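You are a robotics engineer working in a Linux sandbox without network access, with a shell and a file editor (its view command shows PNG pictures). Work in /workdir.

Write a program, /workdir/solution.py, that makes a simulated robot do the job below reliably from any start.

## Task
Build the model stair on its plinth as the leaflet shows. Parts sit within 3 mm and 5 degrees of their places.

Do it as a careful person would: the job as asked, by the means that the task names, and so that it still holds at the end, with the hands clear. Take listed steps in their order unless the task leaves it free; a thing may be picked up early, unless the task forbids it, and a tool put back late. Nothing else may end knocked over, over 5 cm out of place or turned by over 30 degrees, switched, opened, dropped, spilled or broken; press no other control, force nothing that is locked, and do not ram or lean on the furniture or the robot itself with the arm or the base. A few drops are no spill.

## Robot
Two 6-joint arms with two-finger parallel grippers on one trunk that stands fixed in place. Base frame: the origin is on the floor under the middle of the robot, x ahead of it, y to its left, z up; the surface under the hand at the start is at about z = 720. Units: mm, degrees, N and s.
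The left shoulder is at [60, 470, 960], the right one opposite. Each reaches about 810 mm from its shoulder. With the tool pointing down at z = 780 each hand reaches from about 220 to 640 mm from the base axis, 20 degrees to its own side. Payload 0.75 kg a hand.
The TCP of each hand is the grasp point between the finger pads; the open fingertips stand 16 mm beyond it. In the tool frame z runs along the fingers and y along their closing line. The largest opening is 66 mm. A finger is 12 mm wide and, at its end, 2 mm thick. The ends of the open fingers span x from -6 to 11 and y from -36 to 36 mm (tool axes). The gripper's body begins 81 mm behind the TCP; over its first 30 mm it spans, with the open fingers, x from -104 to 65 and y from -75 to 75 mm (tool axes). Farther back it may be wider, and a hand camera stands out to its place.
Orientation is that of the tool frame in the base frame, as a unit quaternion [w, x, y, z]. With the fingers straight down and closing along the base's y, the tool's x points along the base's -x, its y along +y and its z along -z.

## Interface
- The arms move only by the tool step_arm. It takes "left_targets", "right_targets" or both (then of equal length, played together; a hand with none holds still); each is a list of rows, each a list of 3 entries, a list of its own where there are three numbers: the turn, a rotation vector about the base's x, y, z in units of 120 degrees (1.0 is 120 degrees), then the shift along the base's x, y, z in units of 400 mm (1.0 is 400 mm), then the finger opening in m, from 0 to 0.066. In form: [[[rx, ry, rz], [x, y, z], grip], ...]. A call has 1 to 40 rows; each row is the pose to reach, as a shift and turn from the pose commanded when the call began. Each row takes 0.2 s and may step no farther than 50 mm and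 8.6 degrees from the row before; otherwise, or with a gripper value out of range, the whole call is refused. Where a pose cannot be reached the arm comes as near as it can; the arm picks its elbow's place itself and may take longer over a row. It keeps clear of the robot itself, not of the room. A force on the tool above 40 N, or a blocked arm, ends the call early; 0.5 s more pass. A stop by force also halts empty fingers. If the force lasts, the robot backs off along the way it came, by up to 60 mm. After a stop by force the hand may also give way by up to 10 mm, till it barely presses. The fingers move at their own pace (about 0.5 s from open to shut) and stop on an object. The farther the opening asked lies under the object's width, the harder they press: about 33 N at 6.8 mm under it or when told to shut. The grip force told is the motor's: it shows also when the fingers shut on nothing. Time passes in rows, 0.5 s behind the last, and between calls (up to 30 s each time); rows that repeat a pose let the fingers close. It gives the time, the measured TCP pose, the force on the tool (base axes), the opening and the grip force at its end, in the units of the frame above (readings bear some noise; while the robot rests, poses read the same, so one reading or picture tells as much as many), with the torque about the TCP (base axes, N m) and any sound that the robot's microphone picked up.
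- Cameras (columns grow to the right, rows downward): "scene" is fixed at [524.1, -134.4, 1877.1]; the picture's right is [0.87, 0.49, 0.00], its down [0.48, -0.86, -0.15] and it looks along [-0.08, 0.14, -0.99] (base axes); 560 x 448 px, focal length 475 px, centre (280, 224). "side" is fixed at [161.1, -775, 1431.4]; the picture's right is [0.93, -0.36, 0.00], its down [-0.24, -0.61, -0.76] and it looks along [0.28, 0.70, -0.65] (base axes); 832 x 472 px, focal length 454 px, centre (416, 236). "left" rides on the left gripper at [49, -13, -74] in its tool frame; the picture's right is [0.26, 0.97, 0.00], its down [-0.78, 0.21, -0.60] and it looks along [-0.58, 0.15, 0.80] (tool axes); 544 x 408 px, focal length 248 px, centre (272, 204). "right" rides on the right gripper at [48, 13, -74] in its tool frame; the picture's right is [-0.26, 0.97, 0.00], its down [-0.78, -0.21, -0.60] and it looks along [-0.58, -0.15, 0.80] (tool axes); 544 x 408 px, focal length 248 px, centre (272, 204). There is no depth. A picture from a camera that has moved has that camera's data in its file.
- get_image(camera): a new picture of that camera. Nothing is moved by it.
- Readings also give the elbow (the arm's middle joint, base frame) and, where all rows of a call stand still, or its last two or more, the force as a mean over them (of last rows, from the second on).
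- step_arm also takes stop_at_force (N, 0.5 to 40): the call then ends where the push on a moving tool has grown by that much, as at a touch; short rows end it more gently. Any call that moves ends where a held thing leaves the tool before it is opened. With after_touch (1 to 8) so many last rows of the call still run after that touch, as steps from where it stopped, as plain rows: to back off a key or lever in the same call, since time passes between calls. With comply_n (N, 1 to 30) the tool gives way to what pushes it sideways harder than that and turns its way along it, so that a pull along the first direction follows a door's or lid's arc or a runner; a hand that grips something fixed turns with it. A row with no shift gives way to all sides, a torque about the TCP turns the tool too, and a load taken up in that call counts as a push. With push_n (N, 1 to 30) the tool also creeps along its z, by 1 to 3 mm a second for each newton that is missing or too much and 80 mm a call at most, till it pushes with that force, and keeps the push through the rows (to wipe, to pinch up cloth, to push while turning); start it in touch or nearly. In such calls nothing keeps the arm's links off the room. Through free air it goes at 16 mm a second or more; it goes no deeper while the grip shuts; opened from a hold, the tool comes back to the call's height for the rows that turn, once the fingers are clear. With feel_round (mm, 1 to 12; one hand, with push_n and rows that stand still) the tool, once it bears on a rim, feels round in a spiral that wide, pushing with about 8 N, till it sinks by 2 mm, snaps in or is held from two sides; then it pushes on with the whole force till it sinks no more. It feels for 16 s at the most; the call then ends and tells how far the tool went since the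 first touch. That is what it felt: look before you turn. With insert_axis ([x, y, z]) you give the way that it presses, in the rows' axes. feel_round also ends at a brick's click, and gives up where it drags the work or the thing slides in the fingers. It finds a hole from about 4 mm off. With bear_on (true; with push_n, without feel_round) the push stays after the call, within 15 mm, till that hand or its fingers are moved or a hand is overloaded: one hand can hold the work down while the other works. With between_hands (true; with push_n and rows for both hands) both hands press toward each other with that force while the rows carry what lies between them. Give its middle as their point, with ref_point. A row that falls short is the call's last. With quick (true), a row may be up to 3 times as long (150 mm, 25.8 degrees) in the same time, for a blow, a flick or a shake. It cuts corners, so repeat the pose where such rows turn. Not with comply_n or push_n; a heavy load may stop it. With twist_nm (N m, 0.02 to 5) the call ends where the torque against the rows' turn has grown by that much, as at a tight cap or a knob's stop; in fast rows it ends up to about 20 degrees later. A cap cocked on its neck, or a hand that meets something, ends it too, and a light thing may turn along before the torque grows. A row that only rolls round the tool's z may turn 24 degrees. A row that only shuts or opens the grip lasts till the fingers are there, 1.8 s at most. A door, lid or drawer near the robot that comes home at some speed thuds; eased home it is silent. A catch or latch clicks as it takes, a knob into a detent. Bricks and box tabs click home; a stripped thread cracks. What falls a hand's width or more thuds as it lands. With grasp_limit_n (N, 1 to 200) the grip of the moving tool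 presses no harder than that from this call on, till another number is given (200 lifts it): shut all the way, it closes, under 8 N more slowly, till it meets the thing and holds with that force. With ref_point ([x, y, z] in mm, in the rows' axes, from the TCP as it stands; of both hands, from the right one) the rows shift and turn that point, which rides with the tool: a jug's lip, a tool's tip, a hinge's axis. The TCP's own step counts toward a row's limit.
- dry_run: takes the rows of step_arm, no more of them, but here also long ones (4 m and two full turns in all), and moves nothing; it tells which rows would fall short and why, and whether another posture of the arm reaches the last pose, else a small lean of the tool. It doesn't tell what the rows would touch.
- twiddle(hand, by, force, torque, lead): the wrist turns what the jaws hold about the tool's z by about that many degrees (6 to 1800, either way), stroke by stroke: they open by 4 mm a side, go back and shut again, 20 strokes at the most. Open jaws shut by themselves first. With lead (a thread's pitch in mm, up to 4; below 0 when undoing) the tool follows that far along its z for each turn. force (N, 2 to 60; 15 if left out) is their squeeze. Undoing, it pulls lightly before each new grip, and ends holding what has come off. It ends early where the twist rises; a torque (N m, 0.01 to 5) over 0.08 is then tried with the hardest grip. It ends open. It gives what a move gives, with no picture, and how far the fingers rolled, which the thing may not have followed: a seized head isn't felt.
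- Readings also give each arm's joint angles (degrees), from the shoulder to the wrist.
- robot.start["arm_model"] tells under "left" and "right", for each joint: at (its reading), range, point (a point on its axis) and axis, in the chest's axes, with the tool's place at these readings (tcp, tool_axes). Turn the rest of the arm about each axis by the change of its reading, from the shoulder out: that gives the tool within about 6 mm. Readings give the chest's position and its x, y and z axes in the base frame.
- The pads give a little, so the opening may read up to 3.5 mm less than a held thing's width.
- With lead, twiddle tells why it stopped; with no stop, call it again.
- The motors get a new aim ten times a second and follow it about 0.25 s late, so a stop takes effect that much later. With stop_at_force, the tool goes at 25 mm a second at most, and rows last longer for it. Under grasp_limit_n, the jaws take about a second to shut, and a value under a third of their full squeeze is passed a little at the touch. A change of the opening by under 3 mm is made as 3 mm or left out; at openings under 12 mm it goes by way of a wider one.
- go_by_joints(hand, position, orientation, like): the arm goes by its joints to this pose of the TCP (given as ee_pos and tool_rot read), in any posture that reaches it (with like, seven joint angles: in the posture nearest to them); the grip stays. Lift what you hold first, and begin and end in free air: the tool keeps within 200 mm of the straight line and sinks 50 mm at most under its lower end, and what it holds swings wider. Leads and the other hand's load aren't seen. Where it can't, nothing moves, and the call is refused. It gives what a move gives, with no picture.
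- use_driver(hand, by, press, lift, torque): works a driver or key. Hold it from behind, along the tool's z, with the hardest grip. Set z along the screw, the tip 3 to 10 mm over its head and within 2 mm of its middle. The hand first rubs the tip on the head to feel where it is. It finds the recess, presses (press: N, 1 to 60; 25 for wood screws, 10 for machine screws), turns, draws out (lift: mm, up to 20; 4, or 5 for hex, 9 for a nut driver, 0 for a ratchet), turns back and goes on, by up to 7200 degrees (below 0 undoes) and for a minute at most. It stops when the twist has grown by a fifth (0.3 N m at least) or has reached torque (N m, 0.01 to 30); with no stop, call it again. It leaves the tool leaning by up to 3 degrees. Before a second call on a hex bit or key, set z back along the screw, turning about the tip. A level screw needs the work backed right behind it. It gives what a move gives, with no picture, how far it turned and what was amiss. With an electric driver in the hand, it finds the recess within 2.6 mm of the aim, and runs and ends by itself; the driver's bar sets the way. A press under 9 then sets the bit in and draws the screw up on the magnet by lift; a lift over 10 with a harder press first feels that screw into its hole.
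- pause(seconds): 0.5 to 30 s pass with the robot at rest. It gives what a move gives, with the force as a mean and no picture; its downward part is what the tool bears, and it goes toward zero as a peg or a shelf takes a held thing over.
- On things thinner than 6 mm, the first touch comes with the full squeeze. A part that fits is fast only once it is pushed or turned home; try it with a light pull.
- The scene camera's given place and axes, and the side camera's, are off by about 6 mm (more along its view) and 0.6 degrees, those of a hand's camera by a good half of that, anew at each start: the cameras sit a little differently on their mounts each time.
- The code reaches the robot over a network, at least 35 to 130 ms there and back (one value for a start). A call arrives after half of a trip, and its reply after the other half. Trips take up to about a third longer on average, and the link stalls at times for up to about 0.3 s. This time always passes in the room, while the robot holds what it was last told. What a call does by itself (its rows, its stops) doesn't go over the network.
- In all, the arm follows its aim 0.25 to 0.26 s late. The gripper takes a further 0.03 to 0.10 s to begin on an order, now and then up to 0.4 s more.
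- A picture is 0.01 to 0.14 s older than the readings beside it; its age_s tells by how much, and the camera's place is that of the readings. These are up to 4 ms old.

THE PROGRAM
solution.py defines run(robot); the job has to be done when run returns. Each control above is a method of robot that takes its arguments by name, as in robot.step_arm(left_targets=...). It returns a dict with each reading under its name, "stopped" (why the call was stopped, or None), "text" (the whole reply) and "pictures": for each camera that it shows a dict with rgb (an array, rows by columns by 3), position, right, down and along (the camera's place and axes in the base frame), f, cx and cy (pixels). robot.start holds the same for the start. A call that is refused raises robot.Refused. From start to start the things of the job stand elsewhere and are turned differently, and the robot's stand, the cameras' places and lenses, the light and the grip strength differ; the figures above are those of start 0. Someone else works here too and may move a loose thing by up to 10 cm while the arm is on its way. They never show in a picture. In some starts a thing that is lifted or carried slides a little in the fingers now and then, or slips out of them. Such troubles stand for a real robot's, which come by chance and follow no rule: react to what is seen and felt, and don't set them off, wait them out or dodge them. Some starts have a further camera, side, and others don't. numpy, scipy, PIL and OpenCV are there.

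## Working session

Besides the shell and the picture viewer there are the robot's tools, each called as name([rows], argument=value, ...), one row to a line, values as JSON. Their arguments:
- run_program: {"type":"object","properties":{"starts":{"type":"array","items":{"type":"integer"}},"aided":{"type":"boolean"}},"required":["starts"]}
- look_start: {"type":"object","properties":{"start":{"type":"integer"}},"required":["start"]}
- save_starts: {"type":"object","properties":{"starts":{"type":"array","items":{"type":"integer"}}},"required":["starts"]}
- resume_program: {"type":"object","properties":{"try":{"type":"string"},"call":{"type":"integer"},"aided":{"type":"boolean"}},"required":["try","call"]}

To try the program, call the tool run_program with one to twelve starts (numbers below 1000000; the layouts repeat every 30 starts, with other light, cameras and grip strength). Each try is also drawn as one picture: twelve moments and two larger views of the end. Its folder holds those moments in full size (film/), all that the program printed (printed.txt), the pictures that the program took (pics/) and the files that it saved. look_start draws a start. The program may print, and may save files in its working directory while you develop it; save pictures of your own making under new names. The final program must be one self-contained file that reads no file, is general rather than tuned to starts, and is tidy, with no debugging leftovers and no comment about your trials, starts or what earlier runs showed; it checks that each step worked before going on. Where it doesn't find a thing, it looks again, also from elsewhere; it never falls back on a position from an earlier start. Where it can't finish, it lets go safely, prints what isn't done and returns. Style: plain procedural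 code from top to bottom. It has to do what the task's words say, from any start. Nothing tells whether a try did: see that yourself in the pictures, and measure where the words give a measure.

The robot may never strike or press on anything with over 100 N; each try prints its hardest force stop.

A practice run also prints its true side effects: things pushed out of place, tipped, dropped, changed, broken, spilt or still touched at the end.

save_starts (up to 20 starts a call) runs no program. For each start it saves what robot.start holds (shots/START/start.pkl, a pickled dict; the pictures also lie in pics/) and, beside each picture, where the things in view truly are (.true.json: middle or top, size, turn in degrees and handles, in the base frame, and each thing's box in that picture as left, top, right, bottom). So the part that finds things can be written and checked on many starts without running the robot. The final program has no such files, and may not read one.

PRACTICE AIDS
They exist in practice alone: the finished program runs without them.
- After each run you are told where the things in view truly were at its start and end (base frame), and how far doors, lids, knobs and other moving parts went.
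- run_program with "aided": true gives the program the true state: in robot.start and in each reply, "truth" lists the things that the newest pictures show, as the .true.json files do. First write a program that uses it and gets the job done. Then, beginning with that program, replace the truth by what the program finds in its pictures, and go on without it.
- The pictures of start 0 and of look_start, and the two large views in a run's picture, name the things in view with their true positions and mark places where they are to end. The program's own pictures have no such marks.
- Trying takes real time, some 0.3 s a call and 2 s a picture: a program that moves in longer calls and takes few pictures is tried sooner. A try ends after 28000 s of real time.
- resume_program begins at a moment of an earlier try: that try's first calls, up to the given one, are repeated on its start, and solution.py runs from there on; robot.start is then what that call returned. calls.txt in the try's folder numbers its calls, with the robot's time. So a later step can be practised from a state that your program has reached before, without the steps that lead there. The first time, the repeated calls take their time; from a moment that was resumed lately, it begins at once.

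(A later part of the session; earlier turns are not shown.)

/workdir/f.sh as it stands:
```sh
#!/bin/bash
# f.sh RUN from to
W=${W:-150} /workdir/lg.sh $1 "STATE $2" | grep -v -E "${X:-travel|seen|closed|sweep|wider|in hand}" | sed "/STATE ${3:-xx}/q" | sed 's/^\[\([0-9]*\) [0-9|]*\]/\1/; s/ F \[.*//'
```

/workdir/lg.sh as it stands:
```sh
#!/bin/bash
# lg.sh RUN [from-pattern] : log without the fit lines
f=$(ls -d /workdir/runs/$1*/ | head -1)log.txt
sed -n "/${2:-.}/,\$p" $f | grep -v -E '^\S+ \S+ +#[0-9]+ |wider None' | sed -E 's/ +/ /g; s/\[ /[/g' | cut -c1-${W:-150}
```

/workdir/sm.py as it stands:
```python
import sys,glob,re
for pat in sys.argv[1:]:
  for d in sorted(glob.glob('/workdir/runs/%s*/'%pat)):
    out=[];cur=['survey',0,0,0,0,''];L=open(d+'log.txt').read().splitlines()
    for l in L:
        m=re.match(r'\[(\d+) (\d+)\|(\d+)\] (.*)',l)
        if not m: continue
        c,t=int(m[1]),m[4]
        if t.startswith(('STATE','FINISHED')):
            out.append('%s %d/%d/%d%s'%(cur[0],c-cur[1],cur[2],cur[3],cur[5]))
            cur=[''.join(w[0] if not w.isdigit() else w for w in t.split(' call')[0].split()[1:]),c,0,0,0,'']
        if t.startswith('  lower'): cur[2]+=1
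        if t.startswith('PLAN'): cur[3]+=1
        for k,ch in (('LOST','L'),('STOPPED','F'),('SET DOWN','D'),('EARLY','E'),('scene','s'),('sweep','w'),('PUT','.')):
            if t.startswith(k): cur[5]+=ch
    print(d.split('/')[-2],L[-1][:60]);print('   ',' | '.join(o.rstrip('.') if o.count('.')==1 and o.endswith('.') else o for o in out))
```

run_program(starts=[13,26,24,63,42,40])

```text
start 13: the program ran to its end; ended at 2052 s after 1068 calls; force stops 0; side effects: none; picture: runs/036_start13/film.png
truly, at the start (base frame, mm): plain string middle [465.0, -360.0, 790.0], turned -90.0 degrees; bored string middle [525.0, -360.0, 790.0], turned -90.0 degrees; riser middle [465.0, 272.0, 739.0], turned -90.0 degrees; tread middle [291.0, 334.0, 732.0], turned -87.0 degrees; spindle middle [355.0, -285.0, 786.0], turned -90.0 degrees; riser middle [465.0, 234.0, 739.0], turned -90.0 degrees; tread middle [294.0, 259.0, 732.0], turned -92.0 degrees; spindle middle [355.0, -325.0, 786.0], turned -90.0 degrees; riser middle [465.0, 196.0, 739.0], turned -90.0 degrees; tread middle [309.0, 175.0, 732.0], turned -89.0 degrees; spindle middle [355.0, -365.0, 786.0], turned -90.0 degrees; riser middle [465.0, 158.0, 739.0], turned -90.0 degrees; tread middle [313.0, 92.0, 732.0], turned -86.0 degrees; spindle middle [355.0, -405.0, 786.0], turned -90.0 degrees; handrail middle [255.0, -286.0, 728.0], turned -88.0 degrees; short newel post middle [307.0, -480.0, 804.0], turned -90.0 degrees
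truly, at the end (base frame, mm): plain string middle [423.0, -51.0, 797.0], turned -90.0 degrees; bored string middle [507.0, -51.0, 796.0], turned -90.0 degrees; riser middle [465.0, -100.0, 839.0], turned 90.0 degrees; tread middle [465.0, -114.0, 858.0], turned -90.0 degrees; spindle middle [507.0, 17.0, 814.0], turned -11.0 degrees; riser middle [465.0, -57.0, 809.0], turned -90.0 degrees; tread middle [465.0, 17.0, 768.0], turned -90.0 degrees; spindle middle [507.0, -27.0, 844.0], turned 73.0 degrees; riser middle [465.0, -13.0, 779.0], turned -90.0 degrees; tread middle [465.0, -27.0, 798.0], turned -90.0 degrees; spindle middle [507.0, -71.0, 874.0], turned 51.0 degrees; tread middle [465.0, -70.0, 828.0], turned -90.0 degrees; spindle middle [506.0, -115.0, 904.0], turned -170.0 degrees; handrail middle [507.0, -49.0, 923.0], turned -90.0 degrees; short newel post middle [507.0, 58.0, 804.0], turned -88.0 degrees; newel cap middle [507.0, 58.0, 892.0], turned -178.0 degrees
The stair is built.

start 26: the program ran to its end; ended at 2135 s after 1095 calls; force stops 0; side effects: none; picture: runs/036_start26/film.png
truly, at the start (base frame, mm): plain string middle [515.0, -260.0, 790.0], turned -90.0 degrees; bored string middle [575.0, -260.0, 790.0], turned -90.0 degrees; riser middle [515.0, 372.0, 739.0], turned -90.0 degrees; tread middle [359.0, 442.0, 732.0], turned -92.0 degrees; spindle middle [405.0, -185.0, 786.0], turned -90.0 degrees; riser middle [515.0, 334.0, 739.0], turned -90.0 degrees; tread middle [343.0, 361.0, 732.0], turned -82.0 degrees; spindle middle [405.0, -225.0, 786.0], turned -90.0 degrees; riser middle [515.0, 296.0, 739.0], turned -90.0 degrees; tread middle [342.0, 276.0, 732.0], turned -91.0 degrees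; spindle middle [405.0, -265.0, 786.0], turned -90.0 degrees; riser middle [515.0, 258.0, 739.0], turned -90.0 degrees; tread middle [342.0, 193.0, 732.0], turned -85.0 degrees; spindle middle [405.0, -305.0, 786.0], turned -90.0 degrees; handrail middle [611.0, 57.0, 728.0], turned -95.0 degrees; short newel post middle [357.0, -380.0, 804.0], turned -90.0 degrees
truly, at the end (base frame, mm): plain string middle [474.0, 49.0, 797.0], turned -90.0 degrees; bored string middle [557.0, 49.0, 796.0], turned -90.0 degrees; riser middle [515.0, -1.0, 839.0], turned -90.0 degrees; tread middle [516.0, 117.0, 768.0], turned -90.0 degrees; spindle middle [557.0, 118.0, 814.0], turned -53.0 degrees; riser middle [515.0, 43.0, 809.0], turned -90.0 degrees; tread middle [515.0, 74.0, 798.0], turned -91.0 degrees; spindle middle [557.0, 74.0, 844.0], turned -12.0 degrees; riser middle [515.0, 87.0, 779.0], turned 90.0 degrees; tread middle [516.0, 29.0, 828.0], turned -90.0 degrees; spindle middle [557.0, 30.0, 874.0], turned -11.0 degrees; riser middle [515.0, 132.0, 749.0], turned -90.0 degrees; tread middle [516.0, -14.0, 858.0], turned -91.0 degrees; spindle middle [557.0, -14.0, 904.0], turned -129.0 degrees; handrail middle [557.0, 51.0, 923.0], turned -90.0 degrees; short newel post middle [557.0, 158.0, 804.0], turned -90.0 degrees
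The stair is built.

start 24: the program ran to its end; ended at 2489 s after 1325 calls; force stops 0; side effects: none; picture: runs/036_start24/film.png
truly, at the start (base frame, mm): plain string middle [465.0, -210.0, 790.0], turned -90.0 degrees; bored string middle [525.0, -210.0, 790.0], turned -90.0 degrees; riser middle [465.0, 422.0, 739.0], turned -90.0 degrees; tread middle [303.0, 491.0, 732.0], turned -99.0 degrees; spindle middle [355.0, -135.0, 786.0], turned -90.0 degrees; riser middle [465.0, 384.0, 739.0], turned -90.0 degrees; tread middle [302.0, 408.0, 732.0], turned -90.0 degrees; spindle middle [355.0, -175.0, 786.0], turned -90.0 degrees; riser middle [465.0, 346.0, 739.0], turned -90.0 degrees; tread middle [302.0, 326.0, 732.0], turned -91.0 degrees; spindle middle [355.0, -215.0, 786.0], turned -90.0 degrees; riser middle [465.0, 308.0, 739.0], turned -90.0 degrees; tread middle [303.0, 246.0, 732.0], turned -97.0 degrees; spindle middle [355.0, -255.0, 786.0], turned -90.0 degrees; handrail middle [608.0, 30.0, 728.0], turned 81.0 degrees; short newel post middle [307.0, -330.0, 804.0], turned -90.0 degrees
truly, at the end (base frame, mm): plain string middle [423.0, 99.0, 796.0], turned -90.0 degrees; bored string middle [507.0, 99.0, 796.0], turned -90.0 degrees; riser middle [465.0, 49.0, 839.0], turned -90.0 degrees; tread middle [466.0, 79.0, 828.0], turned -91.0 degrees; spindle middle [512.0, 163.0, 815.0], turned 146.0 degrees; riser middle [465.0, 93.0, 809.0], turned -90.0 degrees; tread middle [465.0, 123.0, 798.0], turned -90.0 degrees; spindle middle [508.0, 123.0, 844.0], turned -10.0 degrees; riser middle [465.0, 137.0, 779.0], turned -90.0 degrees; tread middle [466.0, 35.0, 858.0], turned -91.0 degrees; spindle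 middle [507.0, 79.0, 874.0], turned -10.0 degrees; riser middle [466.0, 181.0, 749.0], turned -90.0 degrees; tread middle [467.0, 169.0, 772.0], turned -93.0 degrees; spindle middle [507.0, 35.0, 904.0], turned -150.0 degrees; handrail middle [507.0, 102.0, 923.0], turned -90.0 degrees; short newel post middle [507.0, 208.0, 804.0], turned -90.0 degrees
The stair is built.

start 63: the program ran to its end; ended at 2436 s after 1373 calls; force stops 0; side effects: none; picture: runs/036_start63/film.png
truly, at the start (base frame, mm): plain string middle [615.0, -310.0, 790.0], turned -90.0 degrees; bored string middle [675.0, -310.0, 790.0], turned -90.0 degrees; riser middle [615.0, 322.0, 739.0], turned -90.0 degrees; tread middle [454.0, 394.0, 732.0], turned -85.0 degrees; spindle middle [505.0, -235.0, 786.0], turned -90.0 degrees; riser middle [615.0, 284.0, 739.0], turned -90.0 degrees; tread middle [448.0, 303.0, 732.0], turned -86.0 degrees; spindle middle [505.0, -275.0, 786.0], turned -90.0 degrees; riser middle [615.0, 246.0, 739.0], turned -90.0 degrees; tread middle [439.0, 216.0, 732.0], turned -93.0 degrees; spindle middle [505.0, -315.0, 786.0], turned -90.0 degrees; riser middle [615.0, 208.0, 739.0], turned -90.0 degrees; tread middle [467.0, 137.0, 732.0], turned -90.0 degrees; spindle middle [505.0, -355.0, 786.0], turned -90.0 degrees; handrail middle [528.0, -52.0, 728.0], turned -89.0 degrees; short newel post middle [457.0, -430.0, 804.0], turned -90.0 degrees
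truly, at the end (base frame, mm): plain string middle [573.0, 0.0, 796.0], turned -90.0 degrees; bored string middle [657.0, -1.0, 796.0], turned -90.0 degrees; riser middle [613.0, -51.0, 783.0], turned 90.0 degrees; tread middle [615.0, -64.0, 858.0], turned -91.0 degrees; spindle middle [657.0, 68.0, 814.0], turned 89.0 degrees; riser middle [618.0, -7.0, 780.0], turned 90.0 degrees; tread middle [615.0, -20.0, 828.0], turned -91.0 degrees; spindle middle [657.0, 23.0, 844.0], turned 90.0 degrees; riser middle [615.0, 37.0, 779.0], turned -90.0 degrees; tread middle [615.0, 24.0, 798.0], turned -90.0 degrees; spindle middle [657.0, -20.0, 874.0], turned -11.0 degrees; riser middle [615.0, 81.0, 749.0], turned -90.0 degrees; tread middle [616.0, 67.0, 768.0], turned -90.0 degrees; spindle middle [657.0, -64.0, 904.0], turned -90.0 degrees; handrail middle [657.0, 0.0, 923.0], turned -90.0 degrees; short newel post middle [657.0, 108.0, 804.0], turned 90.0 degrees
The stair is built.

start 42: the program ran to its end; ended at 1787 s after 936 calls; force stops 0; side effects: none; picture: runs/036_start42/film.png
truly, at the start (base frame, mm): plain string middle [565.0, -310.0, 790.0], turned -90.0 degrees; bored string middle [625.0, -310.0, 790.0], turned -90.0 degrees; riser middle [565.0, 322.0, 739.0], turned -90.0 degrees; tread middle [417.0, 396.0, 732.0], turned -91.0 degrees; spindle middle [455.0, -235.0, 786.0], turned -90.0 degrees; riser middle [565.0, 284.0, 739.0], turned -90.0 degrees; tread middle [404.0, 308.0, 732.0], turned -91.0 degrees; spindle middle [455.0, -275.0, 786.0], turned -90.0 degrees; riser middle [565.0, 246.0, 739.0], turned -90.0 degrees; tread middle [407.0, 215.0, 732.0], turned -94.0 degrees; spindle middle [455.0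, -315.0, 786.0], turned -90.0 degrees; riser middle [565.0, 208.0, 739.0], turned -90.0 degrees; tread middle [402.0, 141.0, 732.0], turned -90.0 degrees; spindle middle [455.0, -355.0, 786.0], turned -90.0 degrees; handrail middle [435.0, -64.0, 728.0], turned -87.0 degrees; short newel post middle [407.0, -430.0, 804.0], turned -90.0 degrees
truly, at the end (base frame, mm): plain string middle [523.0, -1.0, 797.0], turned -90.0 degrees; bored string middle [607.0, -1.0, 796.0], turned -90.0 degrees; riser middle [564.0, -50.0, 839.0], turned 90.0 degrees; tread middle [565.0, -64.0, 858.0], turned -90.0 degrees; spindle middle [607.0, 68.0, 814.0], turned 109.0 degrees; riser middle [564.0, -6.0, 809.0], turned 90.0 degrees; tread middle [565.0, -20.0, 828.0], turned -90.0 degrees; spindle middle [607.0, 24.0, 844.0], turned -11.0 degrees; riser middle [564.0, 37.0, 779.0], turned -90.0 degrees; tread middle [565.0, 23.0, 798.0], turned -90.0 degrees; spindle middle [607.0, -20.0, 874.0], turned -10.0 degrees; riser middle [565.0, 82.0, 749.0], turned -90.0 degrees; tread middle [565.0, 68.0, 768.0], turned -89.0 degrees; spindle middle [607.0, -64.0, 904.0], turned -93.0 degrees; handrail middle [607.0, 1.0, 923.0], turned -90.0 degrees; short newel post middle [607.0, 108.0, 804.0], turned 90.0 degrees
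The stair is built.

start 40: the program ran to its end; ended at 375 s after 115 calls; force stops 0; side effects: none; picture: runs/036_start40/film.png
truly, at the start (base frame, mm): plain string middle [565.0, -360.0, 790.0], turned -90.0 degrees; bored string middle [625.0, -360.0, 790.0], turned -90.0 degrees; riser middle [565.0, 272.0, 739.0], turned -90.0 degrees; tread middle [388.0, 333.0, 732.0], turned -90.0 degrees; spindle middle [455.0, -285.0, 786.0], turned -90.0 degrees; riser middle [565.0, 234.0, 739.0], turned -90.0 degrees; tread middle [404.0, 259.0, 732.0], turned -95.0 degrees; spindle middle [455.0, -325.0, 786.0], turned -90.0 degrees; riser middle [565.0, 196.0, 739.0], turned -90.0 degrees; tread middle [395.0, 180.0, 732.0], turned -87.0 degrees; spindle middle [455.0, -365.0, 786.0], turned -90.0 degrees; riser middle [565.0, 158.0, 739.0], turned -90.0 degrees; tread middle [393.0, 95.0, 732.0], turned -90.0 degrees; spindle middle [455.0, -405.0, 786.0], turned -90.0 degrees; handrail middle [512.0, -361.0, 728.0], turned 88.0 degrees; short newel post middle [407.0, -480.0, 804.0], turned -90.0 degrees
truly, at the end (base frame, mm): plain string middle [523.0, -51.0, 796.0], turned -90.0 degrees; bored string middle [731.0, -347.0, 727.0], turned -93.0 degrees; riser middle [565.0, 272.0, 739.0], turned -90.0 degrees; tread middle [388.0, 333.0, 732.0], turned -90.0 degrees; spindle middle [455.0, -285.0, 786.0], turned -90.0 degrees; riser middle [565.0, 234.0, 739.0], turned -90.0 degrees; tread middle [404.0, 259.0, 732.0], turned -95.0 degrees; spindle middle [455.0, -325.0, 786.0], turned -90.0 degrees; riser middle [565.0, 196.0, 739.0], turned -90.0 degrees; tread middle [395.0, 180.0, 732.0], turned -87.0 degrees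; spindle middle [455.0, -365.0, 786.0], turned -90.0 degrees; riser middle [565.0, 158.0, 739.0], turned -90.0 degrees; tread middle [393.0, 95.0, 732.0], turned -90.0 degrees; spindle middle [455.0, -405.0, 786.0], turned -90.0 degrees; handrail middle [512.0, -361.0, 728.0], turned 88.0 degrees; short newel post middle [407.0, -480.0, 804.0], turned -90.0 degrees
Not done: bored string, riser 1, riser 2, riser 3, riser 4, tread 1, tread 2, tread 3, tread 4, short post, tall post, spindle 1, spindle 2, spindle 3, spindle 4, handrail, lower cap, upper cap
```

```bash
cd /workdir; python3 sm.py 036; X="travel|wider|posts" ./f.sh 036_start40 "bored string" | grep -v '#' | cut -c1-200 | head -50
```

```text
036_start13 [1068 2052|1284] FINISHED []
    survey 25/0/0 | ps 32/2/4 | bs 33/2/2 | r1 46/6/2 | r2 45/5/2 | r3 44/5/2 | r4 105/15/3 | t1 52/2/3 | t2 67/4/3 | t3 60/4/3 | t4 79/8/3 | sp 39/4/2 | tp 34/3/2 | s1 37/2/2.. | s2 37/3/2 | s3 37/3/2 | s4 44/4/2 | h 171/26/5 | lc 46/5/2 | uc 35/1/2
036_start24 [1325 2489|1606] FINISHED []
    survey 30/0/0EEE | ps 65/8/2 | bs 50/2/3 | r1 62/10/2 | r2 38/4/2 | r3 42/5/2 | r4 50/8/2 | t1 57/5/2 | t2 83/4/4 | t3 53/3/3 | t4 143/19/4 | sp 57/4/3 | tp 41/5/2 | s1 244/29/9...s...D. | s2 62/8/2 | s3 37/3/2 | s4 39/3/2 | h 74/7/3 | lc 50/2/3s | uc 48/1/3
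036_start26 [1095 2135|1308] FINISHED []
    survey 39/0/0EEEEEE | ps 26/1/2 | bs 79/6/4 | r1 42/5/2 | r2 38/4/2 | r3 40/5/2 | r4 38/4/2 | t1 75/3/4 | t2 77/3/4 | t3 59/4/3 | t4 132/21/3 | sp 72/8/3 | tp 33/2/2 | s1 59/8/2 | s2 36/3/2 | s3 34/3/2 | s4 40/3/2 | h 68/6/3 | lc 32/1/2 | uc 76/1/7D
036_start40 [115 375|241] FINISHED ['bored string', 'riser 1', 'riser 2'
    survey 36/0/0EEsE | ps 32/2/2 | bs 47/0/6LFs
036_start42 [936 1787|1033] FINISHED []
    survey 26/0/0 | ps 29/1/2 | bs 71/3/4 | r1 65/10/2 | r2 37/4/2 | r3 95/12/4 | r4 55/4/3 | t1 38/3/2 | t2 37/3/2 | t3 53/3/3 | t4 80/10/3 | sp 52/2/3 | tp 32/2/2 | s1 51/3/3 | s2 34/3/2 | s3 33/3/2 | s4 34/3/2 | h 46/6/2 | lc 33/1/2 | uc 35/1/2
036_start63 [1373 2436|1473] FINISHED []
    survey 25/0/0 | ps 68/6/4 | bs 67/2/4 | r1 41/5/2 | r2 44/6/2 | r3 65/7/3 | r4 57/4/3 | t1 112/15/4.... | t2 41/4/2 | t3 58/3/3 | t4 352/51/9D | sp 49/2/3 | tp 69/3/4 | s1 55/4/3 | s2 56/3/3 | s3 35/3/2 | s4 34/2/2 | h 64/6/3 | lc 47/1/3 | uc 34/1/2
68 STATE bored string call 68
68 PLAN bored string 0 0 9.58 right at [0. -66. 117.] dir [0.6 0. -0.8] cl [-0. -1. -0.]
78 seen bored string [0.18 -0.06 0.11 -0.07 -0.06 -0.04]
79 closed 43.2 for 44.0 tool moved [-0.2 -0.22 -0.19 -0.18 -0.21 -0.01]
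81 in hand 0.83 [0.22 -0.01 -0.19 0.42 -0.04 0.28] 43.2
81 PLAN bored string 0.12 0 4.37 right at [-0. -66. 117.] dir [0.6 -0. -0.8] cl [-0. -1. 0.]
82 LOST bored string 0.0 [109.93 -196.53 97.73]
82 STOPPED right stopped in row 6 (right hand): the held thing left the tool; the commanded pose is now the measured one [-2.6, -0.4, 0.5] 0
83 aim set right [12.73 27.88 92.11 -10.3 17.49 -133.71] [0.08 0.23 0.41 -0.11 -0.32 -0.06]
85 scene bored string [(np.float64(0.74), array([108., -301., 7.])), (np.float64(0.26), array([110., -367., 75.])), (np.float64(0.24), array
88 inspect bored string [0.83 0.16 0.09 0.09 0.08 0.06] [9.25 88.92 -8.7 ] [107.48 -300.69 6.85]
90 inspect bored string [0.58 0.38 0.17 0.12 0.08 0.07] [9.06 89.51 -9.24] [108.59 -300.88 7.2 ]
90 PLAN bored string 1.12 3 42.0 right LEAN 22 at [0. -66. 114.] dir [0.8 0. 0.6] cl [0. 1. 0.] -> left at [0. -25. 15.] dir [0. -0.2 1. ] c
98 seen bored string [-0.07 -0.1 0.37 0.07 0.37 0.18]
99 closed 0.0 for 44.0 tool moved [2.62 -1.02 5.64 -0.18 -0.67 0.2 ]
104 inspect bored string [0.76 0.2 0.16 0.14 0.09 0.06] [2.2 89.42 -1.88] [100.94 -293.35 6.77]
106 inspect bored string [0.8 0.17 0.1 0.08 0.06 0.05] [2.24 89.39 -1.52] [100.38 -293.81 6.95]
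106 PLAN bored string 2.12 3 inf None
108 inspect bored string [0.8 0.16 0.16 0.14 0.14 0.08] [2.18 89.39 -1.66] [100.43 -293.6 6.92]
110 inspect bored string [0.7 0.61 0.34 0.21 0.21 0.1 ] [1.85 90.08 -2.35] [101.37 -293.38 7.58]
110 PLAN bored string 5.12 3 inf None
112 inspect bored string [0.8 0.16 0.12 0.1 0.06 0.05] [2.21 89.44 -1.3 ] [99.88 -293.52 7.45]
114 inspect bored string [0.7 0.42 0.35 0.08 0.06 0.06] [1.93 89.99 -2.24] [101.29 -293.54 7.7 ]
114 PLAN bored string 8.12 3 inf None
115 FINISHED ['bored string', 'riser 1', 'riser 2', 'riser 3', 'riser 4', 'tread 1', 'tread 2', 'tread 3', 'tread 4', 'short post', 'tall po
```

```bash
cd /workdir; X="travel|wider|posts|seen|closed" ./f.sh 036_start24 "tread 1" "tread 2" | grep -v '#' | cut -c1-200;  X="travel|wider|posts|seen|closed" ./f.sh 036_start24 "spindle 1" "spindle 2" | grep -v '#' | cut -c1-150
```

```text
337 STATE tread 1 call 337
341 inspect tread 1 [0.62 0.62 0.62 0.2 0.2 0.18] [-0.39 0.12 -6.96] [-162.42 147.01 11.46]
341 PLAN tread 1 0 0 4.66 left at [57. 1. -0.] dir [-0.2 0. -1. ] cl [0. 1. 0.]
351 in hand 0.77 [1.01 -0.31 0.29 0. -0.16 0.1 ] 49.3
351 PLAN tread 1 0.12 0 2.07 left at [58. 1. -0.] dir [-0.2 0. -1. ] cl [-0. 1. 0.]
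356 at 0.67 [0.48 13.33 36.5 -0.14 0.07 -0.09]
359 at 0.77 [1.05 5.76 21.42 -0.07 -0.03 -0.11]
363 lower 0 11.78 0.78 h 11.69 off [1.37 1.83 11.67 0.19 -0.09 -0.13]
366 at 0.74 [-1.28 5.08 18.63 0.25 0.15 -0.03]
369 at 0.78 [-1.28 5.05 14.72 0.16 0.44 -0.12]
373 lower 0 12.63 0.74 h 15.29 off [1.93 2.19 14.97 -0.02 -0.42 -0.13]
376 at 0.76 [-1.34 4.95 22.18 0.09 -0.07 -0.06]
379 at 0.76 [1.24 4.35 25.18 -0.21 -0.26 -0.17]
383 lower 0 12.99 0.72 h 12.14 off [-0.12 0.69 12.02 0.05 -0.18 -0.23]
386 lower 0 4.14 0.74 h 8.19 off [-0.4 0.85 8.08 0.15 -0.2 -0.23]
389 lower 0 0.19 0.79 h 1.01 off [0.16 -0.34 0.68 0.15 -0.5 -0.21]
394 PUT tread 1 0.77 [0.02 -0.08 -0.43 0.02 -0.55 -0.05]
394 STATE tread 2 call 394
771 STATE spindle 1 call 771
771 PLAN spindle 1 0 0 1.09 left at [1. -0. 77.] dir [0.5 -0.5 -0.7] cl [-1. -1. -0.]
786 in hand 0.73 [1.61 -0.2 -1.1 -0.06 -1. -0.07] 8.3
786 PLAN spindle 1 0.12 0 0.02 left at [0. -0. 75.] dir [0.6 -0.5 -0.7] cl [-1. -1. -0.]
791 at 0.64 [1.33 -0.25 48.02 0.23 -1.02 0.03]
794 at 0.75 [0.77 1.33 31.37 0.58 -0.97 0.09]
798 lower 0 15.25 0.59 h 23.1 off [6.29 -1.46 23.1 -0.48 0.44 -0.48]
801 lower 1 15.1 0.52 h 22.98 off [6. -1.66 22.98 -0.29 -0.39 -0.48]
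804 lower 2 14.98 0 h 22.57 off [3.76 -1.36 22.57 -0.27 -0.76 -0.23]
807 lower 3 14.57 0.3 h 22.68 off [4.09 -2.46 22.68 -0.14 -0.84 -0.36]
810 at 0.74 [0.75 1.93 33.28 -0.03 -0.19 0.3 ]
813 at 0.81 [0.31 0.74 30.94 -0.15 -0.22 0.19]
817 lower 0 17.01 0.73 h 22.91 off [1.03 0.37 22.91 0.21 0.24 -0.35]
820 lower 1 14.91 0.69 h 24.62 off [-2.12 -3.1 24.61 -0.68 1.31 -0.5 ]
823 lower 2 16.62 0.7 h 25.41 off [-1.64 -2.57 25.41 -1.02 0.67 0.11]
826 lower 3 17.41 0.74 h 25.58 off [-1.59 -2.37 25.58 -0.74 0.45 0.02]
829 at 0.77 [-0.52 -0.32 33.59 0.55 -0.82 -0.29]
832 at 0.76 [-0.15 0.92 30.64 0.28 -0.27 -0.08]
836 lower 0 17.86 0.73 h 26.39 off [-1.92 -2.59 26.39 -0.3 1.03 -0.59]
839 lower 1 18.39 0.7 h 28.64 off [-2.13 -3.39 28.63 -0.66 1.13 -0.53]
842 lower 2 20.64 0 h 26.17 off [3.48 -1.67 26.17 -0.05 -0.73 -0.03]
845 lower 3 18.17 0 h 25.51 off [4.66 -2.02 25.51 -0.33 -1.02 -0.09]
848 at 0.73 [-0.68 -1.8 34.53 -0.22 -0.21 -0.31]
851 at 0.72 [-0.35 -0.54 31.33 0.03 -0.13 -0.2 ]
855 lower 0 18.98 0.67 h 28.99 off [-2.38 -3.04 28.99 -0.92 1.36 -0.24]
858 lower 1 20.99 0 h 27.26 off [1.57 -2.23 27.26 -0.35 -0.76 0.07]
861 lower 2 19.26 0 h 26.68 off [2.78 -1.75 26.68 -0.55 -0.84 0.34]
864 lower 3 18.68 0 h 26.01 off [4.38 -1.68 26.01 -0.6 -0.95 0.27]
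866 PLAN spindle 1 1.12 0 1.7 left at [28. 9. 65.] dir [0.8 0.3 -0.6] cl [0. -1. -0.]
871 at 0.74 [1.66 0.1 45.35 -0.08 -0.48 0.02]
874 at 0.72 [1.78 0.31 29.11 -0.05 -0.76 0.03]
878 lower 0 19.24 0.74 h 26.07 off [2.03 -0.64 26.07 -0.21 -0.36 -0.15]
881 lower 1 18.07 0.73 h 25.78 off [1.37 -0.79 25.78 -0.04 -0.36 -0.2 ]
884 lower 2 17.78 0.75 h 26.04 off [1.45 -0.4 26.04 -0.54 -0.21 -0.05]
887 lower 3 18.04 0.67 h 17.79 off [1.3 -0.82 17.79 0.09 -0.5 -0.32]
890 lower 0 9.79 0.65 h 9.82 off [1.06 -0.89 9.82 -0.04 -0.36 -0.32]
893 lower 0 1.82 0.64 h 0.87 off [0.79 -0.43 0.87 -0.05 -0.25 -0.1 ]
898 PUT spindle 1 0.42 [1.52 0.3 0.49 -0.63 -1.39 0.01]
902 PUT spindle 1 0.08 [0. 0. 0. 0. 0. 0.]
904 PUT spindle 1 0.08 [0. 0. 0. 0. 0. 0.]
906 scene spindle 1 [(np.float64(1.19), array([84., 101., 6.])), (np.float64(1.17), array([100., 188., 6.])), (np.float64(1.12), array([84
908 inspect spindle 1 [1.12 1.1 0.67 0.67 0.52 0.5 ] [10.67 122.1 122.02] [84.35 97.42 5.64]
908 PLAN spindle 1 2.12 0 8.99 left LEAN 11 at [0. -1. 78.] dir [0.2 -1. -0.3] cl [-1. -0. -0.]
919 in hand 1.2 [0.11 0.03 1.21 0.08 0.14 0.3 ] 8.3
919 PLAN spindle 1 2.25 0 0.02 left at [-0. 0. 78.] dir [0.2 -1. -0.3] cl [-1. -0. 0.]
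924 at 0.76 [-0.86 -1.38 46.43 -0.14 0.64 -0.31]
927 at 0.77 [0.8 -0.88 33.72 -0.42 -0.3 -0.18]
931 lower 0 16.92 0.74 h 15.15 off [0.06 1.42 15.15 -0.15 -0.16 0.01]
934 lower 0 7.15 0.71 h 5.9 off [-0.01 0.54 5.9 -0.21 0.16 0.14]
937 lower 0 -2 0.73 h 1.38 off [0.31 -0.23 1.38 -0.31 0.51 0.06]
942 PUT spindle 1 0.7 [2.68 0.88 -0.43 -0.2 2.75 0. ]
946 PUT spindle 1 0.65 [0.47 2.58 0.45 -1.56 1.44 -0.03]
949 PUT spindle 1 0.52 [4.62 1.85 1.07 1.41 1.34 0.28]
949 PLAN spindle 1 3.25 0 0.75 left at [0. 0. 35.] dir [0.1 0.2 -1. ] cl [-1. 1. 0.]
962 in hand 0.74 [-0.27 -0.12 -0.62 -0.48 0.97 0.13] 10.4
962 PLAN spindle 1 3.38 0 0.02 left at [0. 0. 34.] dir [0.1 0.2 -1. ] cl [-1. 0. -0.]
962 SET DOWN spindle 1 (array([-186.61, -263.1 , 11.56]), array([-53.57, 27.86, 20.23]))
971 inspect spindle 1 [1.5 1.5 0.92 0.91 0.86 0.72] [16.4 118.88 118.86] [-184.37 -263.08 5.95]
974 inspect spindle 1 [0.54 0.51 0.31 0.29 0.28 0.22] [17.31 118.35 118.33] [-185.02 -262.52 5.6 ]
974 PLAN spindle 1 4.38 0 8.89 left LEAN 11 at [0. -1. 78.] dir [0.2 -1. -0.3] cl [-1. -0. 0.]
989 in hand 0.97 [0.65 -0.03 0.37 -0.03 0.05 -0.12] 8.3
989 PLAN spindle 1 4.5 0 0.02 left at [0. -0. 77.] dir [0.2 -1. -0.3] cl [-1. -0. -0.]
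994 at 0.75 [0.34 -1.48 48.69 -0.38 0.27 -0.48]
997 at 0.73 [1.33 0.97 30.67 0.07 -0.46 0.14]
1001 lower 0 14.8 0.66 h 14.32 off [-0.62 -0.14 14.32 -0.19 -0.19 0.29]
1004 lower 0 6.32 0.71 h 10.57 off [-0.18 -0.69 10.57 -0.12 -0.19 0.16]
1007 lower 0 2.57 0.69 h 5.27 off [0.37 -1. 5.27 0.3 -0.3 -0.03]
1010 lower 0 -2 0.73 h 1.74 off [-0.32 -1.04 1.73 0.17 -0.34 -0.13]
1015 PUT spindle 1 0.6 [1.99 -0.08 -0.73 0.14 1.24 -0.07]
1015 STATE spindle 2 call 1015
```

```bash
cd /workdir; X="travel|wider|posts|seen|closed" ./f.sh 036_start63 "riser 3" "short post" | grep -v '#' | cut -c1-150
```

```text
245 STATE riser 3 call 245
245 PLAN riser 3 0 3 24.01 left at [-14. -0. 7.] dir [0.3 0. -0.9] cl [0. -1. 0.] -> right at [13. 0. 11.] dir [-0.9 0. -0.5] cl [-0. -1. 0.
257 in hand 0.57 [0.23 -0.04 -0.81 0.58 0.15 -0.25] 5.0
257 PLAN riser 3 0.12 3 23.57 left at [-14. -0. 6.] dir [0.3 -0. -0.9] cl [-0. -1. 0.] -> right at [13. 0. 11.] dir [-0.9 0. -0.5] cl [-0. -
273 in hand 0.69 [-1.03 -0.01 -1.41 -0.01 0.87 -0.36] 5.0
273 PLAN riser 3 0.25 3 19.86 right at [12. -0. 9.] dir [-0.9 0. -0.5] cl [-0. -1. 0.]
280 at 0.64 [-1.03 4.56 53.1 0.13 0.04 -0.56]
283 at 0.66 [-2.31 0.02 36.26 -0.2 1.07 -0.24]
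287 lower 0 23.54 0.78 h 23.16 off [-0.37 -0.22 23.05 0.08 0.16 -0.35]
290 lower 0 15.16 0.97 h 12.33 off [-1.81 -0.89 12.19 -0.76 0.2 -0.32]
293 lower 0 4.33 0.88 h 5.2 off [0.91 -0.25 4.92 -0.67 -0.41 0.11]
296 lower 0 -2 0.93 h 5.4 off [3.04 -0.53 4.85 -0.52 -0.79 0.02]
299 lower 1 -2 0.93 h 5.51 off [3.46 -0.62 4.87 -0.3 -0.92 -0.29]
302 lower 2 -2 0.91 h 4.64 off [2.33 -0.53 4.16 -0.4 -0.7 -0.15]
305 lower 3 -2 0.93 h 4.22 off [3.02 -0.48 3.95 -0.16 -0.39 -0.3 ]
310 PUT riser 3 0.85 [-0. -0.25 -0.1 -0.56 -0.14 -0.1 ]
310 STATE riser 4 call 310
310 PLAN riser 4 0 0 9.27 left at [-28. -0. 7.] dir [0.3 0. -0.9] cl [0. -1. 0.] -> right at [-1. -0. 7.] dir [-0.8 -0. -0.6] cl [0. -1. 0.]
322 in hand 0.64 [0.04 -0.03 0.17 0.99 0.38 0.07] 5.0
322 PLAN riser 4 0.12 0 8.42 left at [-28. -0. 7.] dir [0.3 -0. -0.9] cl [-0. -1. 0.] -> right at [-1. 0. 7.] dir [-0.8 0. -0.6] cl [-0. -1.
339 in hand 0.78 [-1.41 -0.05 -0.04 0.2 0.59 -0.45] 5.0
339 PLAN riser 4 0.25 0 4.55 right at [0. -0. 6.] dir [-0.8 -0. -0.6] cl [-0. -1. 0.]
346 at 0.78 [-1.04 3.61 49.08 -0.41 0.14 -0.52]
349 at 0.67 [0.3 -0.37 42.58 -0.02 -0.28 -0.38]
353 lower 0 26.13 0.72 h 24.41 off [-1.5 -0.02 24.18 -0.17 0.34 0.31]
356 lower 0 16.41 0.78 h 16.88 off [0.03 -0.37 16.88 -0.06 0. 0.02]
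359 lower 0 8.88 0.79 h 9.36 off [0.82 -0.34 9.31 -0.08 -0.07 0. ]
362 lower 0 1.36 1.02 h 1.63 off [0.32 -0.53 1.61 -0.14 0.03 -0.1 ]
367 PUT riser 4 0.81 [0. 0.48 -0.33 -0.56 0.17 0.05]
367 STATE tread 1 call 367
370 inspect tread 1 [0.53 0.53 0.18 0.18 0.18 0.09] [0.88 0.33 0. ] [-147.61 137.43 11.9 ]
370 PLAN tread 1 0 0 4.06 left at [-57. 1. -0.] dir [0.5 0. -0.9] cl [-0. -1. -0.]
383 in hand 0.79 [0.15 0.12 -0.92 -0.02 0.3 -0.14] 49.7
383 PLAN tread 1 0.12 0 1.81 left at [-57. 1. -1.] dir [0.5 0. -0.9] cl [-0. -1. -0.]
388 at 0.71 [0.09 13.84 38.17 -0.9 -0.19 0.22]
391 at 0.72 [0.93 5.81 19.93 -0.02 -0.1 0.15]
395 lower 0 11.21 0.77 h 9.82 off [-0.86 -0.35 9.72 -0.06 0.11 0.22]
398 lower 0 1.82 0.78 h 5.02 off [-2.47 0.76 2.94 0.2 -2.89 0.21]
401 lower 0 -2 0.8 h 5.48 off [-0.44 -0.2 3.29 -0.34 -2.87 0.51]
404 lower 1 -2 0.8 h 5.18 off [0.08 -0.16 3.16 -0.44 -2.61 0.54]
407 lower 2 -2 0.81 h 5.98 off [-0.11 -0.4 3.94 -0.47 -2.63 0.31]
410 lower 3 -2 0.78 h 5.38 off [0.24 -0.36 3.26 -0.52 -2.72 0.2 ]
415 PUT tread 1 0.76 [-0.61 0.2 2.21 -0.19 -1.75 0.47]
418 PUT tread 1 0.72 [-0.11 -0.84 2.97 0.68 -2.19 -1.34]
420 PUT tread 1 0.8 [-0.92 0.26 3.81 0.06 -4.18 -0.06]
420 PLAN tread 1 1.12 0 4.28 left at [-57. 1. -0.] dir [0.8 0. -0.6] cl [-0. -1. -0.]
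432 in hand 0.83 [0.72 0.16 -0.18 -0.15 0.12 -0.12] 49.7
432 PLAN tread 1 1.25 0 1.03 left at [-57. 1. -1.] dir [0.8 0. -0.6] cl [0. -1. -0.]
436 at 0.66 [0.43 12.96 35.77 -0.53 -0.05 -0.07]
439 at 0.71 [-0.47 5.4 18.27 -0.01 0.21 0.05]
443 lower 0 11.79 0.78 h 11.64 off [-2.43 -0.27 11.67 0.32 0.05 -0.03]
446 lower 0 3.64 0.8 h 7.33 off [-1.79 -0.25 5.79 0.33 -2.2 0.16]
449 lower 0 -0.67 0.76 h 6.45 off [-1.01 -0.05 3.86 -0.22 -3.45 0.5 ]
452 lower 1 -1.55 0.76 h 6.15 off [-0.53 -0.42 3.83 -0.19 -3.1 0.24]
455 lower 2 -1.85 0.72 h 5.76 off [-0.48 -0.32 3.56 0.03 -3. 0.21]
458 lower 3 -2 0.74 h 6.98 off [-0.46 -0.01 4.55 -0.2 -3.24 0.16]
461 at 0.67 [-2.46 4.09 20.92 -0.31 -0.75 -0.13]
464 at 0.67 [-1.44 4.3 17.69 -0.28 -0.03 -0.27]
468 lower 0 14.07 0.74 h 12.98 off [-1.09 0.93 12.95 0.21 -0.1 0.48]
471 lower 0 4.98 0.76 h 5.9 off [-1.35 0.41 5.8 0.27 -0.22 0.08]
474 lower 0 -2 0.77 h 1.29 off [0.69 -0.43 0.83 -0.14 -0.58 0.07]
479 PUT tread 1 0.78 [0.41 -0.14 0.12 -0.21 -0.2 -0.1 ]
479 STATE tread 2 call 479
482 inspect tread 2 [0.56 0.56 0.55 0.18 0.17 0.17] [-1.01 0.14 -2.47] [-175.54 216.95 11.66]
482 PLAN tread 2 0 0 5.56 left at [-57. 1. -0.] dir [0.6 0. -0.8] cl [0. 1. 0.]
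495 in hand 0.73 [-0.02 -0.14 0.7 -0.28 0.15 0.6 ] 49.7
495 PLAN tread 2 0.12 0 2.36 left at [-58. 1. 0.] dir [0.6 -0. -0.8] cl [-0. 1. -0.]
499 at 0.62 [-1.52 11.91 37.33 -0.28 -0.08 0.3 ]
502 at 0.66 [-1.65 5.4 17.13 0.32 0.25 0.02]
506 lower 0 10.44 0.65 h 11.38 off [0.12 0.09 11.31 -0.23 -0.02 0.12]
509 lower 0 3.38 0.71 h 4.1 off [0.14 -0.47 4.01 -0.11 -0.09 -0.11]
512 lower 0 -2 0.7 h 3.31 off [1.79 -0.27 3.02 -0.32 -0.29 0.07]
515 lower 1 -2 0.7 h 0.59 off [0.43 -0.2 0.33 0.2 -0.41 -0.04]
520 PUT tread 2 0.77 [-0.08 -0.03 0.1 -0.26 -0.07 -0.01]
520 STATE tread 3 call 520
523 inspect tread 3 [0.67 0.67 0.22 0.21 0.21 0.11] [-0.68 0.01 3.9 ] [-167.05 303.34 11.59]
523 PLAN tread 3 0 0 9.97 left at [55. 1. -0.] dir [-0. 0. -1.] cl [0. 1. 0.] -> right at [-57. 1. -0.] dir [0.9 0. -0.5] cl [-0. -1. -0.]
536 in hand 0.73 [2.19 -0.27 1.5 -0.12 -0.17 0.46] 49.7
536 PLAN tread 3 0.12 0 8.96 left at [57. 1. 1.] dir [-0. -0. -1.] cl [-0. 1. -0.] -> right at [-57. 1. -0.] dir [0.9 0. -0.5] cl [-0. -1. -
553 in hand 0.83 [-0.87 0.18 1.81 0.06 0.21 -0.02] 49.7
553 PLAN tread 3 0.25 0 0.65 right at [-58. 1. 1.] dir [0.9 -0. -0.5] cl [-0. -1. 0.]
560 at 0.68 [-0.85 13.45 35.21 1.15 0.44 0.33]
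563 at 0.71 [-0.65 5.11 17.51 -0.08 0.17 -0.09]
567 lower 0 11.73 0.73 h 12.41 off [1.25 0.14 12.4 0.07 -0.03 -0.21]
570 lower 0 4.41 0.73 h 3.13 off [-0.36 0.17 3.11 0.07 -0.05 0.09]
573 lower 0 -2 0.69 h 0.09 off [0.86 0.49 -0. 0.1 -0.15 0.04]
578 PUT tread 3 0.71 [0.41 0.41 0.19 0.53 0.01 -0.05]
578 STATE tread 4 call 578
581 inspect tread 4 [0.68 0.68 0.68 0.68 0.23 0.23] [-0.59 0.11 4.9 ] [-160.57 394.41 11.4 ]
581 PLAN tread 4 0 0 13.7 left at [55. 1. -0.] dir [-0. 0. -1.] cl [0. 1. 0.] -> right at [-57. 1. -0.] dir [0.6 0. -0.8] cl [-0. -1. -0.]
593 in hand 0.72 [0.6 -0.33 0.94 -0.09 -0.15 0. ] 49.7
593 PLAN tread 4 0.12 0 12.76 left at [56. 1. 0.] dir [-0. -0. -1.] cl [-0. 1. -0.] -> right at [-57. 1. -0.] dir [0.6 0. -0.8] cl [-0. -1.
609 in hand 0.69 [0.09 0.14 -0.09 0.28 0.05 -0.45] 49.7
609 PLAN tread 4 0.25 0 5.11 right at [-57. 1. -1.] dir [0.6 -0. -0.8] cl [-0. -1. -0.]
615 at 0.77 [-0.33 12.86 37.26 0.91 1.15 -0.05]
618 at 0.69 [-1.29 7.35 17.3 -0.03 0.18 0.47]
622 lower 0 6.31 0.71 h 12.21 off [-0.51 1.27 11.96 -0.08 -0.32 0.12]
625 lower 0 -1.79 0.62 h 8.36 off [-1.36 2.1 8.09 0.04 -0.38 0.32]
628 lower 0 2.86 0.65 h 9.95 off [-1.09 1.28 9.64 -0.13 -0.37 0.07]
631 lower 0 -2 0.65 h 11.9 off [-1.36 1.73 9.65 -0.28 -2.98 0.18]
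634 at 0.74 [-1.33 4.52 22.12 0.37 -0.22 -0.17]
637 at 0.69 [-1.11 4.91 20.66 0.17 0.01 -0.08]
641 lower 0 5.0 0.66 h 9.52 off [-0.43 -0.22 9.44 -0.13 0.06 0.22]
644 lower 0 -2 0.61 h 8.54 off [-0.51 1.76 8.28 0.19 -0.41 0.26]
647 at 0.78 [1.12 3.75 22.65 0.44 0.02 -0.19]
650 at 0.76 [1.05 5. 22.99 0.31 -0.45 -0.09]
654 lower 0 6.49 0.72 h 12.21 off [-0.69 0.3 12.16 -0.18 -0.01 0.21]
657 lower 0 -1.79 0.6 h 8.15 off [-1.15 1.61 8.04 0.15 -0.2 0.36]
660 lower 0 2.65 0.62 h 8.77 off [-1.23 1.61 8.68 -0.21 -0.05 0.34]
663 lower 0 -2 0.73 h 7.48 off [-1.31 1.86 6.88 -0.16 -0.76 0.34]
666 at 0.76 [0.16 4.51 23.77 0.45 0.18 -0.32]
669 at 0.69 [-0.26 4.04 18.79 -0.04 0.15 -0.15]
673 lower 0 5.18 0.72 h 10.28 off [-0.76 -1.24 10.15 -0.07 0.16 -0.16]
676 lower 0 -2 0.62 h 11.13 off [-0.92 1.59 9.19 -0.43 -2.51 0.28]
679 lower 1 -2 0.69 h 7.46 off [-0.89 1.8 6.82 0.13 -0.91 -0.03]
682 lower 0 1.96 0.64 h 9.82 off [0.18 0.99 9.83 0.29 -0.08 -0.1 ]
685 lower 0 -2 0.69 h 7.4 off [-0.38 2.39 6.75 0. -0.88 0.29]
687 PLAN tread 4 1.25 0 8.61 right at [-57. 1. -1.] dir [0.6 -0. -0.8] cl [-0. -1. -0.]
692 at 0.76 [0.19 10.75 37.32 0.94 0.18 -0.43]
695 at 0.65 [-0.14 4.39 18.81 0.04 -0.1 -0.08]
699 lower 0 2.45 0.66 h 7.91 off [-0.97 2.01 7.83 -0.27 -0.02 0.19]
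702 at 0.67 [-0.27 5.82 22.08 0.39 -0.2 -0.11]
705 at 0.67 [-0.23 6.02 20.16 0.11 0.12 -0.1 ]
709 lower 0 7.19 0.61 h 12.02 off [0.27 1.2 11.9 -0.2 0.1 0.23]
712 lower 0 -1.98 0.72 h 6.86 off [-0.04 1.62 6.46 -0.02 -0.54 0.13]
715 lower 0 1.36 0.72 h 7.75 off [0.24 1.68 7.32 -0.28 -0.5 0.34]
718 at 0.66 [-0.5 6.53 22.53 0.52 -0.12 -0.05]
721 at 0.63 [-0.56 5.28 18.95 0.2 -0. -0.12]
725 lower 0 4.33 0.61 h 10.15 off [2.38 1.13 9.99 0.02 -0.23 0.01]
728 lower 0 -2 0.68 h 7.88 off [1.45 1.97 7.07 0.07 -1.12 0.08]
731 at 0.64 [0. 6.58 25.12 0.63 -0.33 -0.03]
734 at 0.62 [0.23 4.16 17.93 -0.17 -0.29 -0.1 ]
738 lower 0 5.26 0.59 h 10.53 off [1.33 0.5 10.41 -0.16 -0.1 0.02]
741 lower 0 -2 0.67 h 8.6 off [-0.06 1.31 8.5 0.11 -0.17 0.08]
744 lower 1 -2 0.65 h 6.6 off [-0.43 1.55 6.39 0.34 -0.39 0.1 ]
747 lower 2 -2 0.67 h 6.39 off [0.07 1.37 6.11 0.19 -0.43 0.07]
750 lower 3 -2 0.66 h 6.23 off [0.86 1.37 6.08 0.12 -0.24 -0.15]
752 PLAN tread 4 2.25 0 8.69 right at [-57. 2. -1.] dir [0.5 0. -0.8] cl [-0. -1. -0.]
757 at 0.74 [-0.39 12.25 35.96 1.47 0.52 -0.29]
760 at 0.58 [0.03 6.18 19.63 -0.08 -0.03 0.12]
764 lower 0 7.37 0.6 h 11.02 off [-1.6 -0.1 10.83 -0.39 0.13 0.07]
767 lower 0 -2 0.67 h 7.86 off [-1.96 1.43 7.75 -0.13 -0.11 0.28]
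770 lower 0 -2 0.67 h 7.26 off [-1.44 1.56 6.66 -0.03 -0.81 0.09]
773 lower 1 -2 0.66 h 7.48 off [-1.16 1.65 6.8 -0.09 -0.9 0.07]
776 at 0.63 [0.02 5.23 22.43 0.34 0.12 0.01]
779 at 0.58 [-0.16 4.32 18.39 -0.02 0.11 -0.25]
783 lower 0 5.4 0.6 h 11.83 off [1.3 -1.1 11.72 -0.01 -0.15 -0.05]
786 lower 0 -2 0.66 h 7.37 off [-0.61 1.43 6.67 -0.16 -0.9 0.39]
789 lower 0 -2 0.65 h 6.16 off [-0.26 1.08 5.96 -0.14 -0.22 0.05]
792 lower 1 -2 0.68 h 6.43 off [0.69 1. 6.12 0.18 -0.48 -0.19]
795 lower 2 -2 0.64 h 6.42 off [0.32 1.02 6.32 0.24 -0.21 0.16]
798 lower 3 -2 0.69 h 6.89 off [1.3 1.1 6.67 0.31 -0.4 -0.16]
801 at 0.6 [0.47 5.74 21.15 0.44 0.04 -0.17]
804 at 0.57 [0.44 5.41 18.58 0.08 -0.1 0.15]
808 lower 0 5.1 0.6 h 10.25 off [-0.23 -1.02 10.15 -0.32 -0.03 -0.04]
811 lower 0 -2 0.65 h 12.05 off [-1.14 1.72 10.1 0.2 -2.72 -0.03]
814 at 0.6 [-1.05 5.46 23.25 0.06 -0.03 0.19]
817 at 0.57 [1.18 4.91 19.37 0.05 0.02 -0.07]
821 lower 0 4.1 0.65 h 8.29 off [-1.17 1.73 8.24 -0.15 0.02 0.06]
823 PLAN tread 4 3.25 0 9.4 right at [-57. 2. -1.] dir [0.5 0. -0.9] cl [0. -1. -0.]
823 SET DOWN tread 4 (array([-193.71, -14.67, 6.61]), array([0. , 0. , 77.08]))
832 inspect tread 4 [0.59 0.59 0.58 0.49 0.49 0.48] [1.09 0.81 77.78] [-192.94 -13.22 4.24]
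834 inspect tread 4 [0.54 0.53 0.53 0.44 0.44 0.43] [-0.43 -0.6 77.51] [-193.05 -12.79 3.36]
834 PLAN tread 4 4.25 0 19.66 left at [57. 1. 2.] dir [-0.2 0. -1. ] cl [0. 1. 0.] -> right at [-57. 1. -0.] dir [0.6 0. -0.8] cl [-0. -1. 
847 in hand 0.77 [-0.14 -0.31 0.02 -0.19 0.34 0.47] 49.7
847 PLAN tread 4 4.38 0 13.15 left at [57. 1. 2.] dir [-0.2 -0. -1. ] cl [-0. 1. -0.] -> right at [-57. 1. -0.] dir [0.6 0. -0.8] cl [-0. -
865 in hand 0.82 [-0.84 0.26 1.52 -0.16 0.43 -0.19] 49.7
865 PLAN tread 4 4.5 0 3.96 right at [-57. 1. 1.] dir [0.6 0. -0.8] cl [-0. -1. -0.]
871 at 0.74 [0.24 10.7 37.15 0.48 0.71 -0.22]
874 at 0.7 [-0.51 6.25 17.52 0.15 -0.14 0.23]
878 lower 0 6.13 0.61 h 8.98 off [-0.11 1.62 8.85 -0.36 -0.08 0.3 ]
881 lower 0 -2 0.71 h 6.18 off [-0.05 1.34 5.37 -0.23 -1.03 0. ]
884 lower 1 -2 0.7 h 6.13 off [-0.09 1.33 5.54 0.09 -0.84 -0.11]
887 lower 2 -2 0.68 h 6.24 off [0.89 1.62 5.59 -0.05 -0.87 0.03]
890 lower 3 -2 0.69 h 6.12 off [0.14 1.54 5.55 0.15 -0.83 0.01]
893 at 0.75 [0.12 5.14 24.23 0.73 -0.16 -0.13]
896 at 0.7 [-0.27 5.86 19.53 -0.11 -0.21 0. ]
900 lower 0 6.12 0.72 h 6.64 off [0.02 1.42 6.58 -0.18 0.03 0.46]
903 lower 0 -2 0.74 h 6.3 off [0.8 1.31 5.9 0.07 -0.57 0.22]
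906 lower 1 -2 0.73 h 6.37 off [0.7 1.47 5.99 0.12 -0.56 0.2 ]
909 lower 2 -2 0.71 h 6.88 off [0.87 1.32 6.25 0.06 -0.89 0.22]
912 lower 3 -2 0.74 h 6.07 off [-0.53 1.28 5.74 0.04 -0.46 0.19]
915 at 0.71 [-0.43 4.62 21.76 0.49 -0.1 -0.18]
918 at 0.68 [-0.4 4.01 19.3 0.13 0.04 -0.15]
922 lower 0 7.82 0.71 h 12.38 off [-0.4 0.62 12.39 0.12 0.03 0.02]
925 lower 0 -0.22 0.75 h 5.71 off [-0.75 0.89 5.55 -0.08 -0.2 0.05]
930 PUT tread 4 0.64 [-0.23 0.55 0.37 -0.2 -0.12 -0.6 ]
930 STATE short post call 930
```

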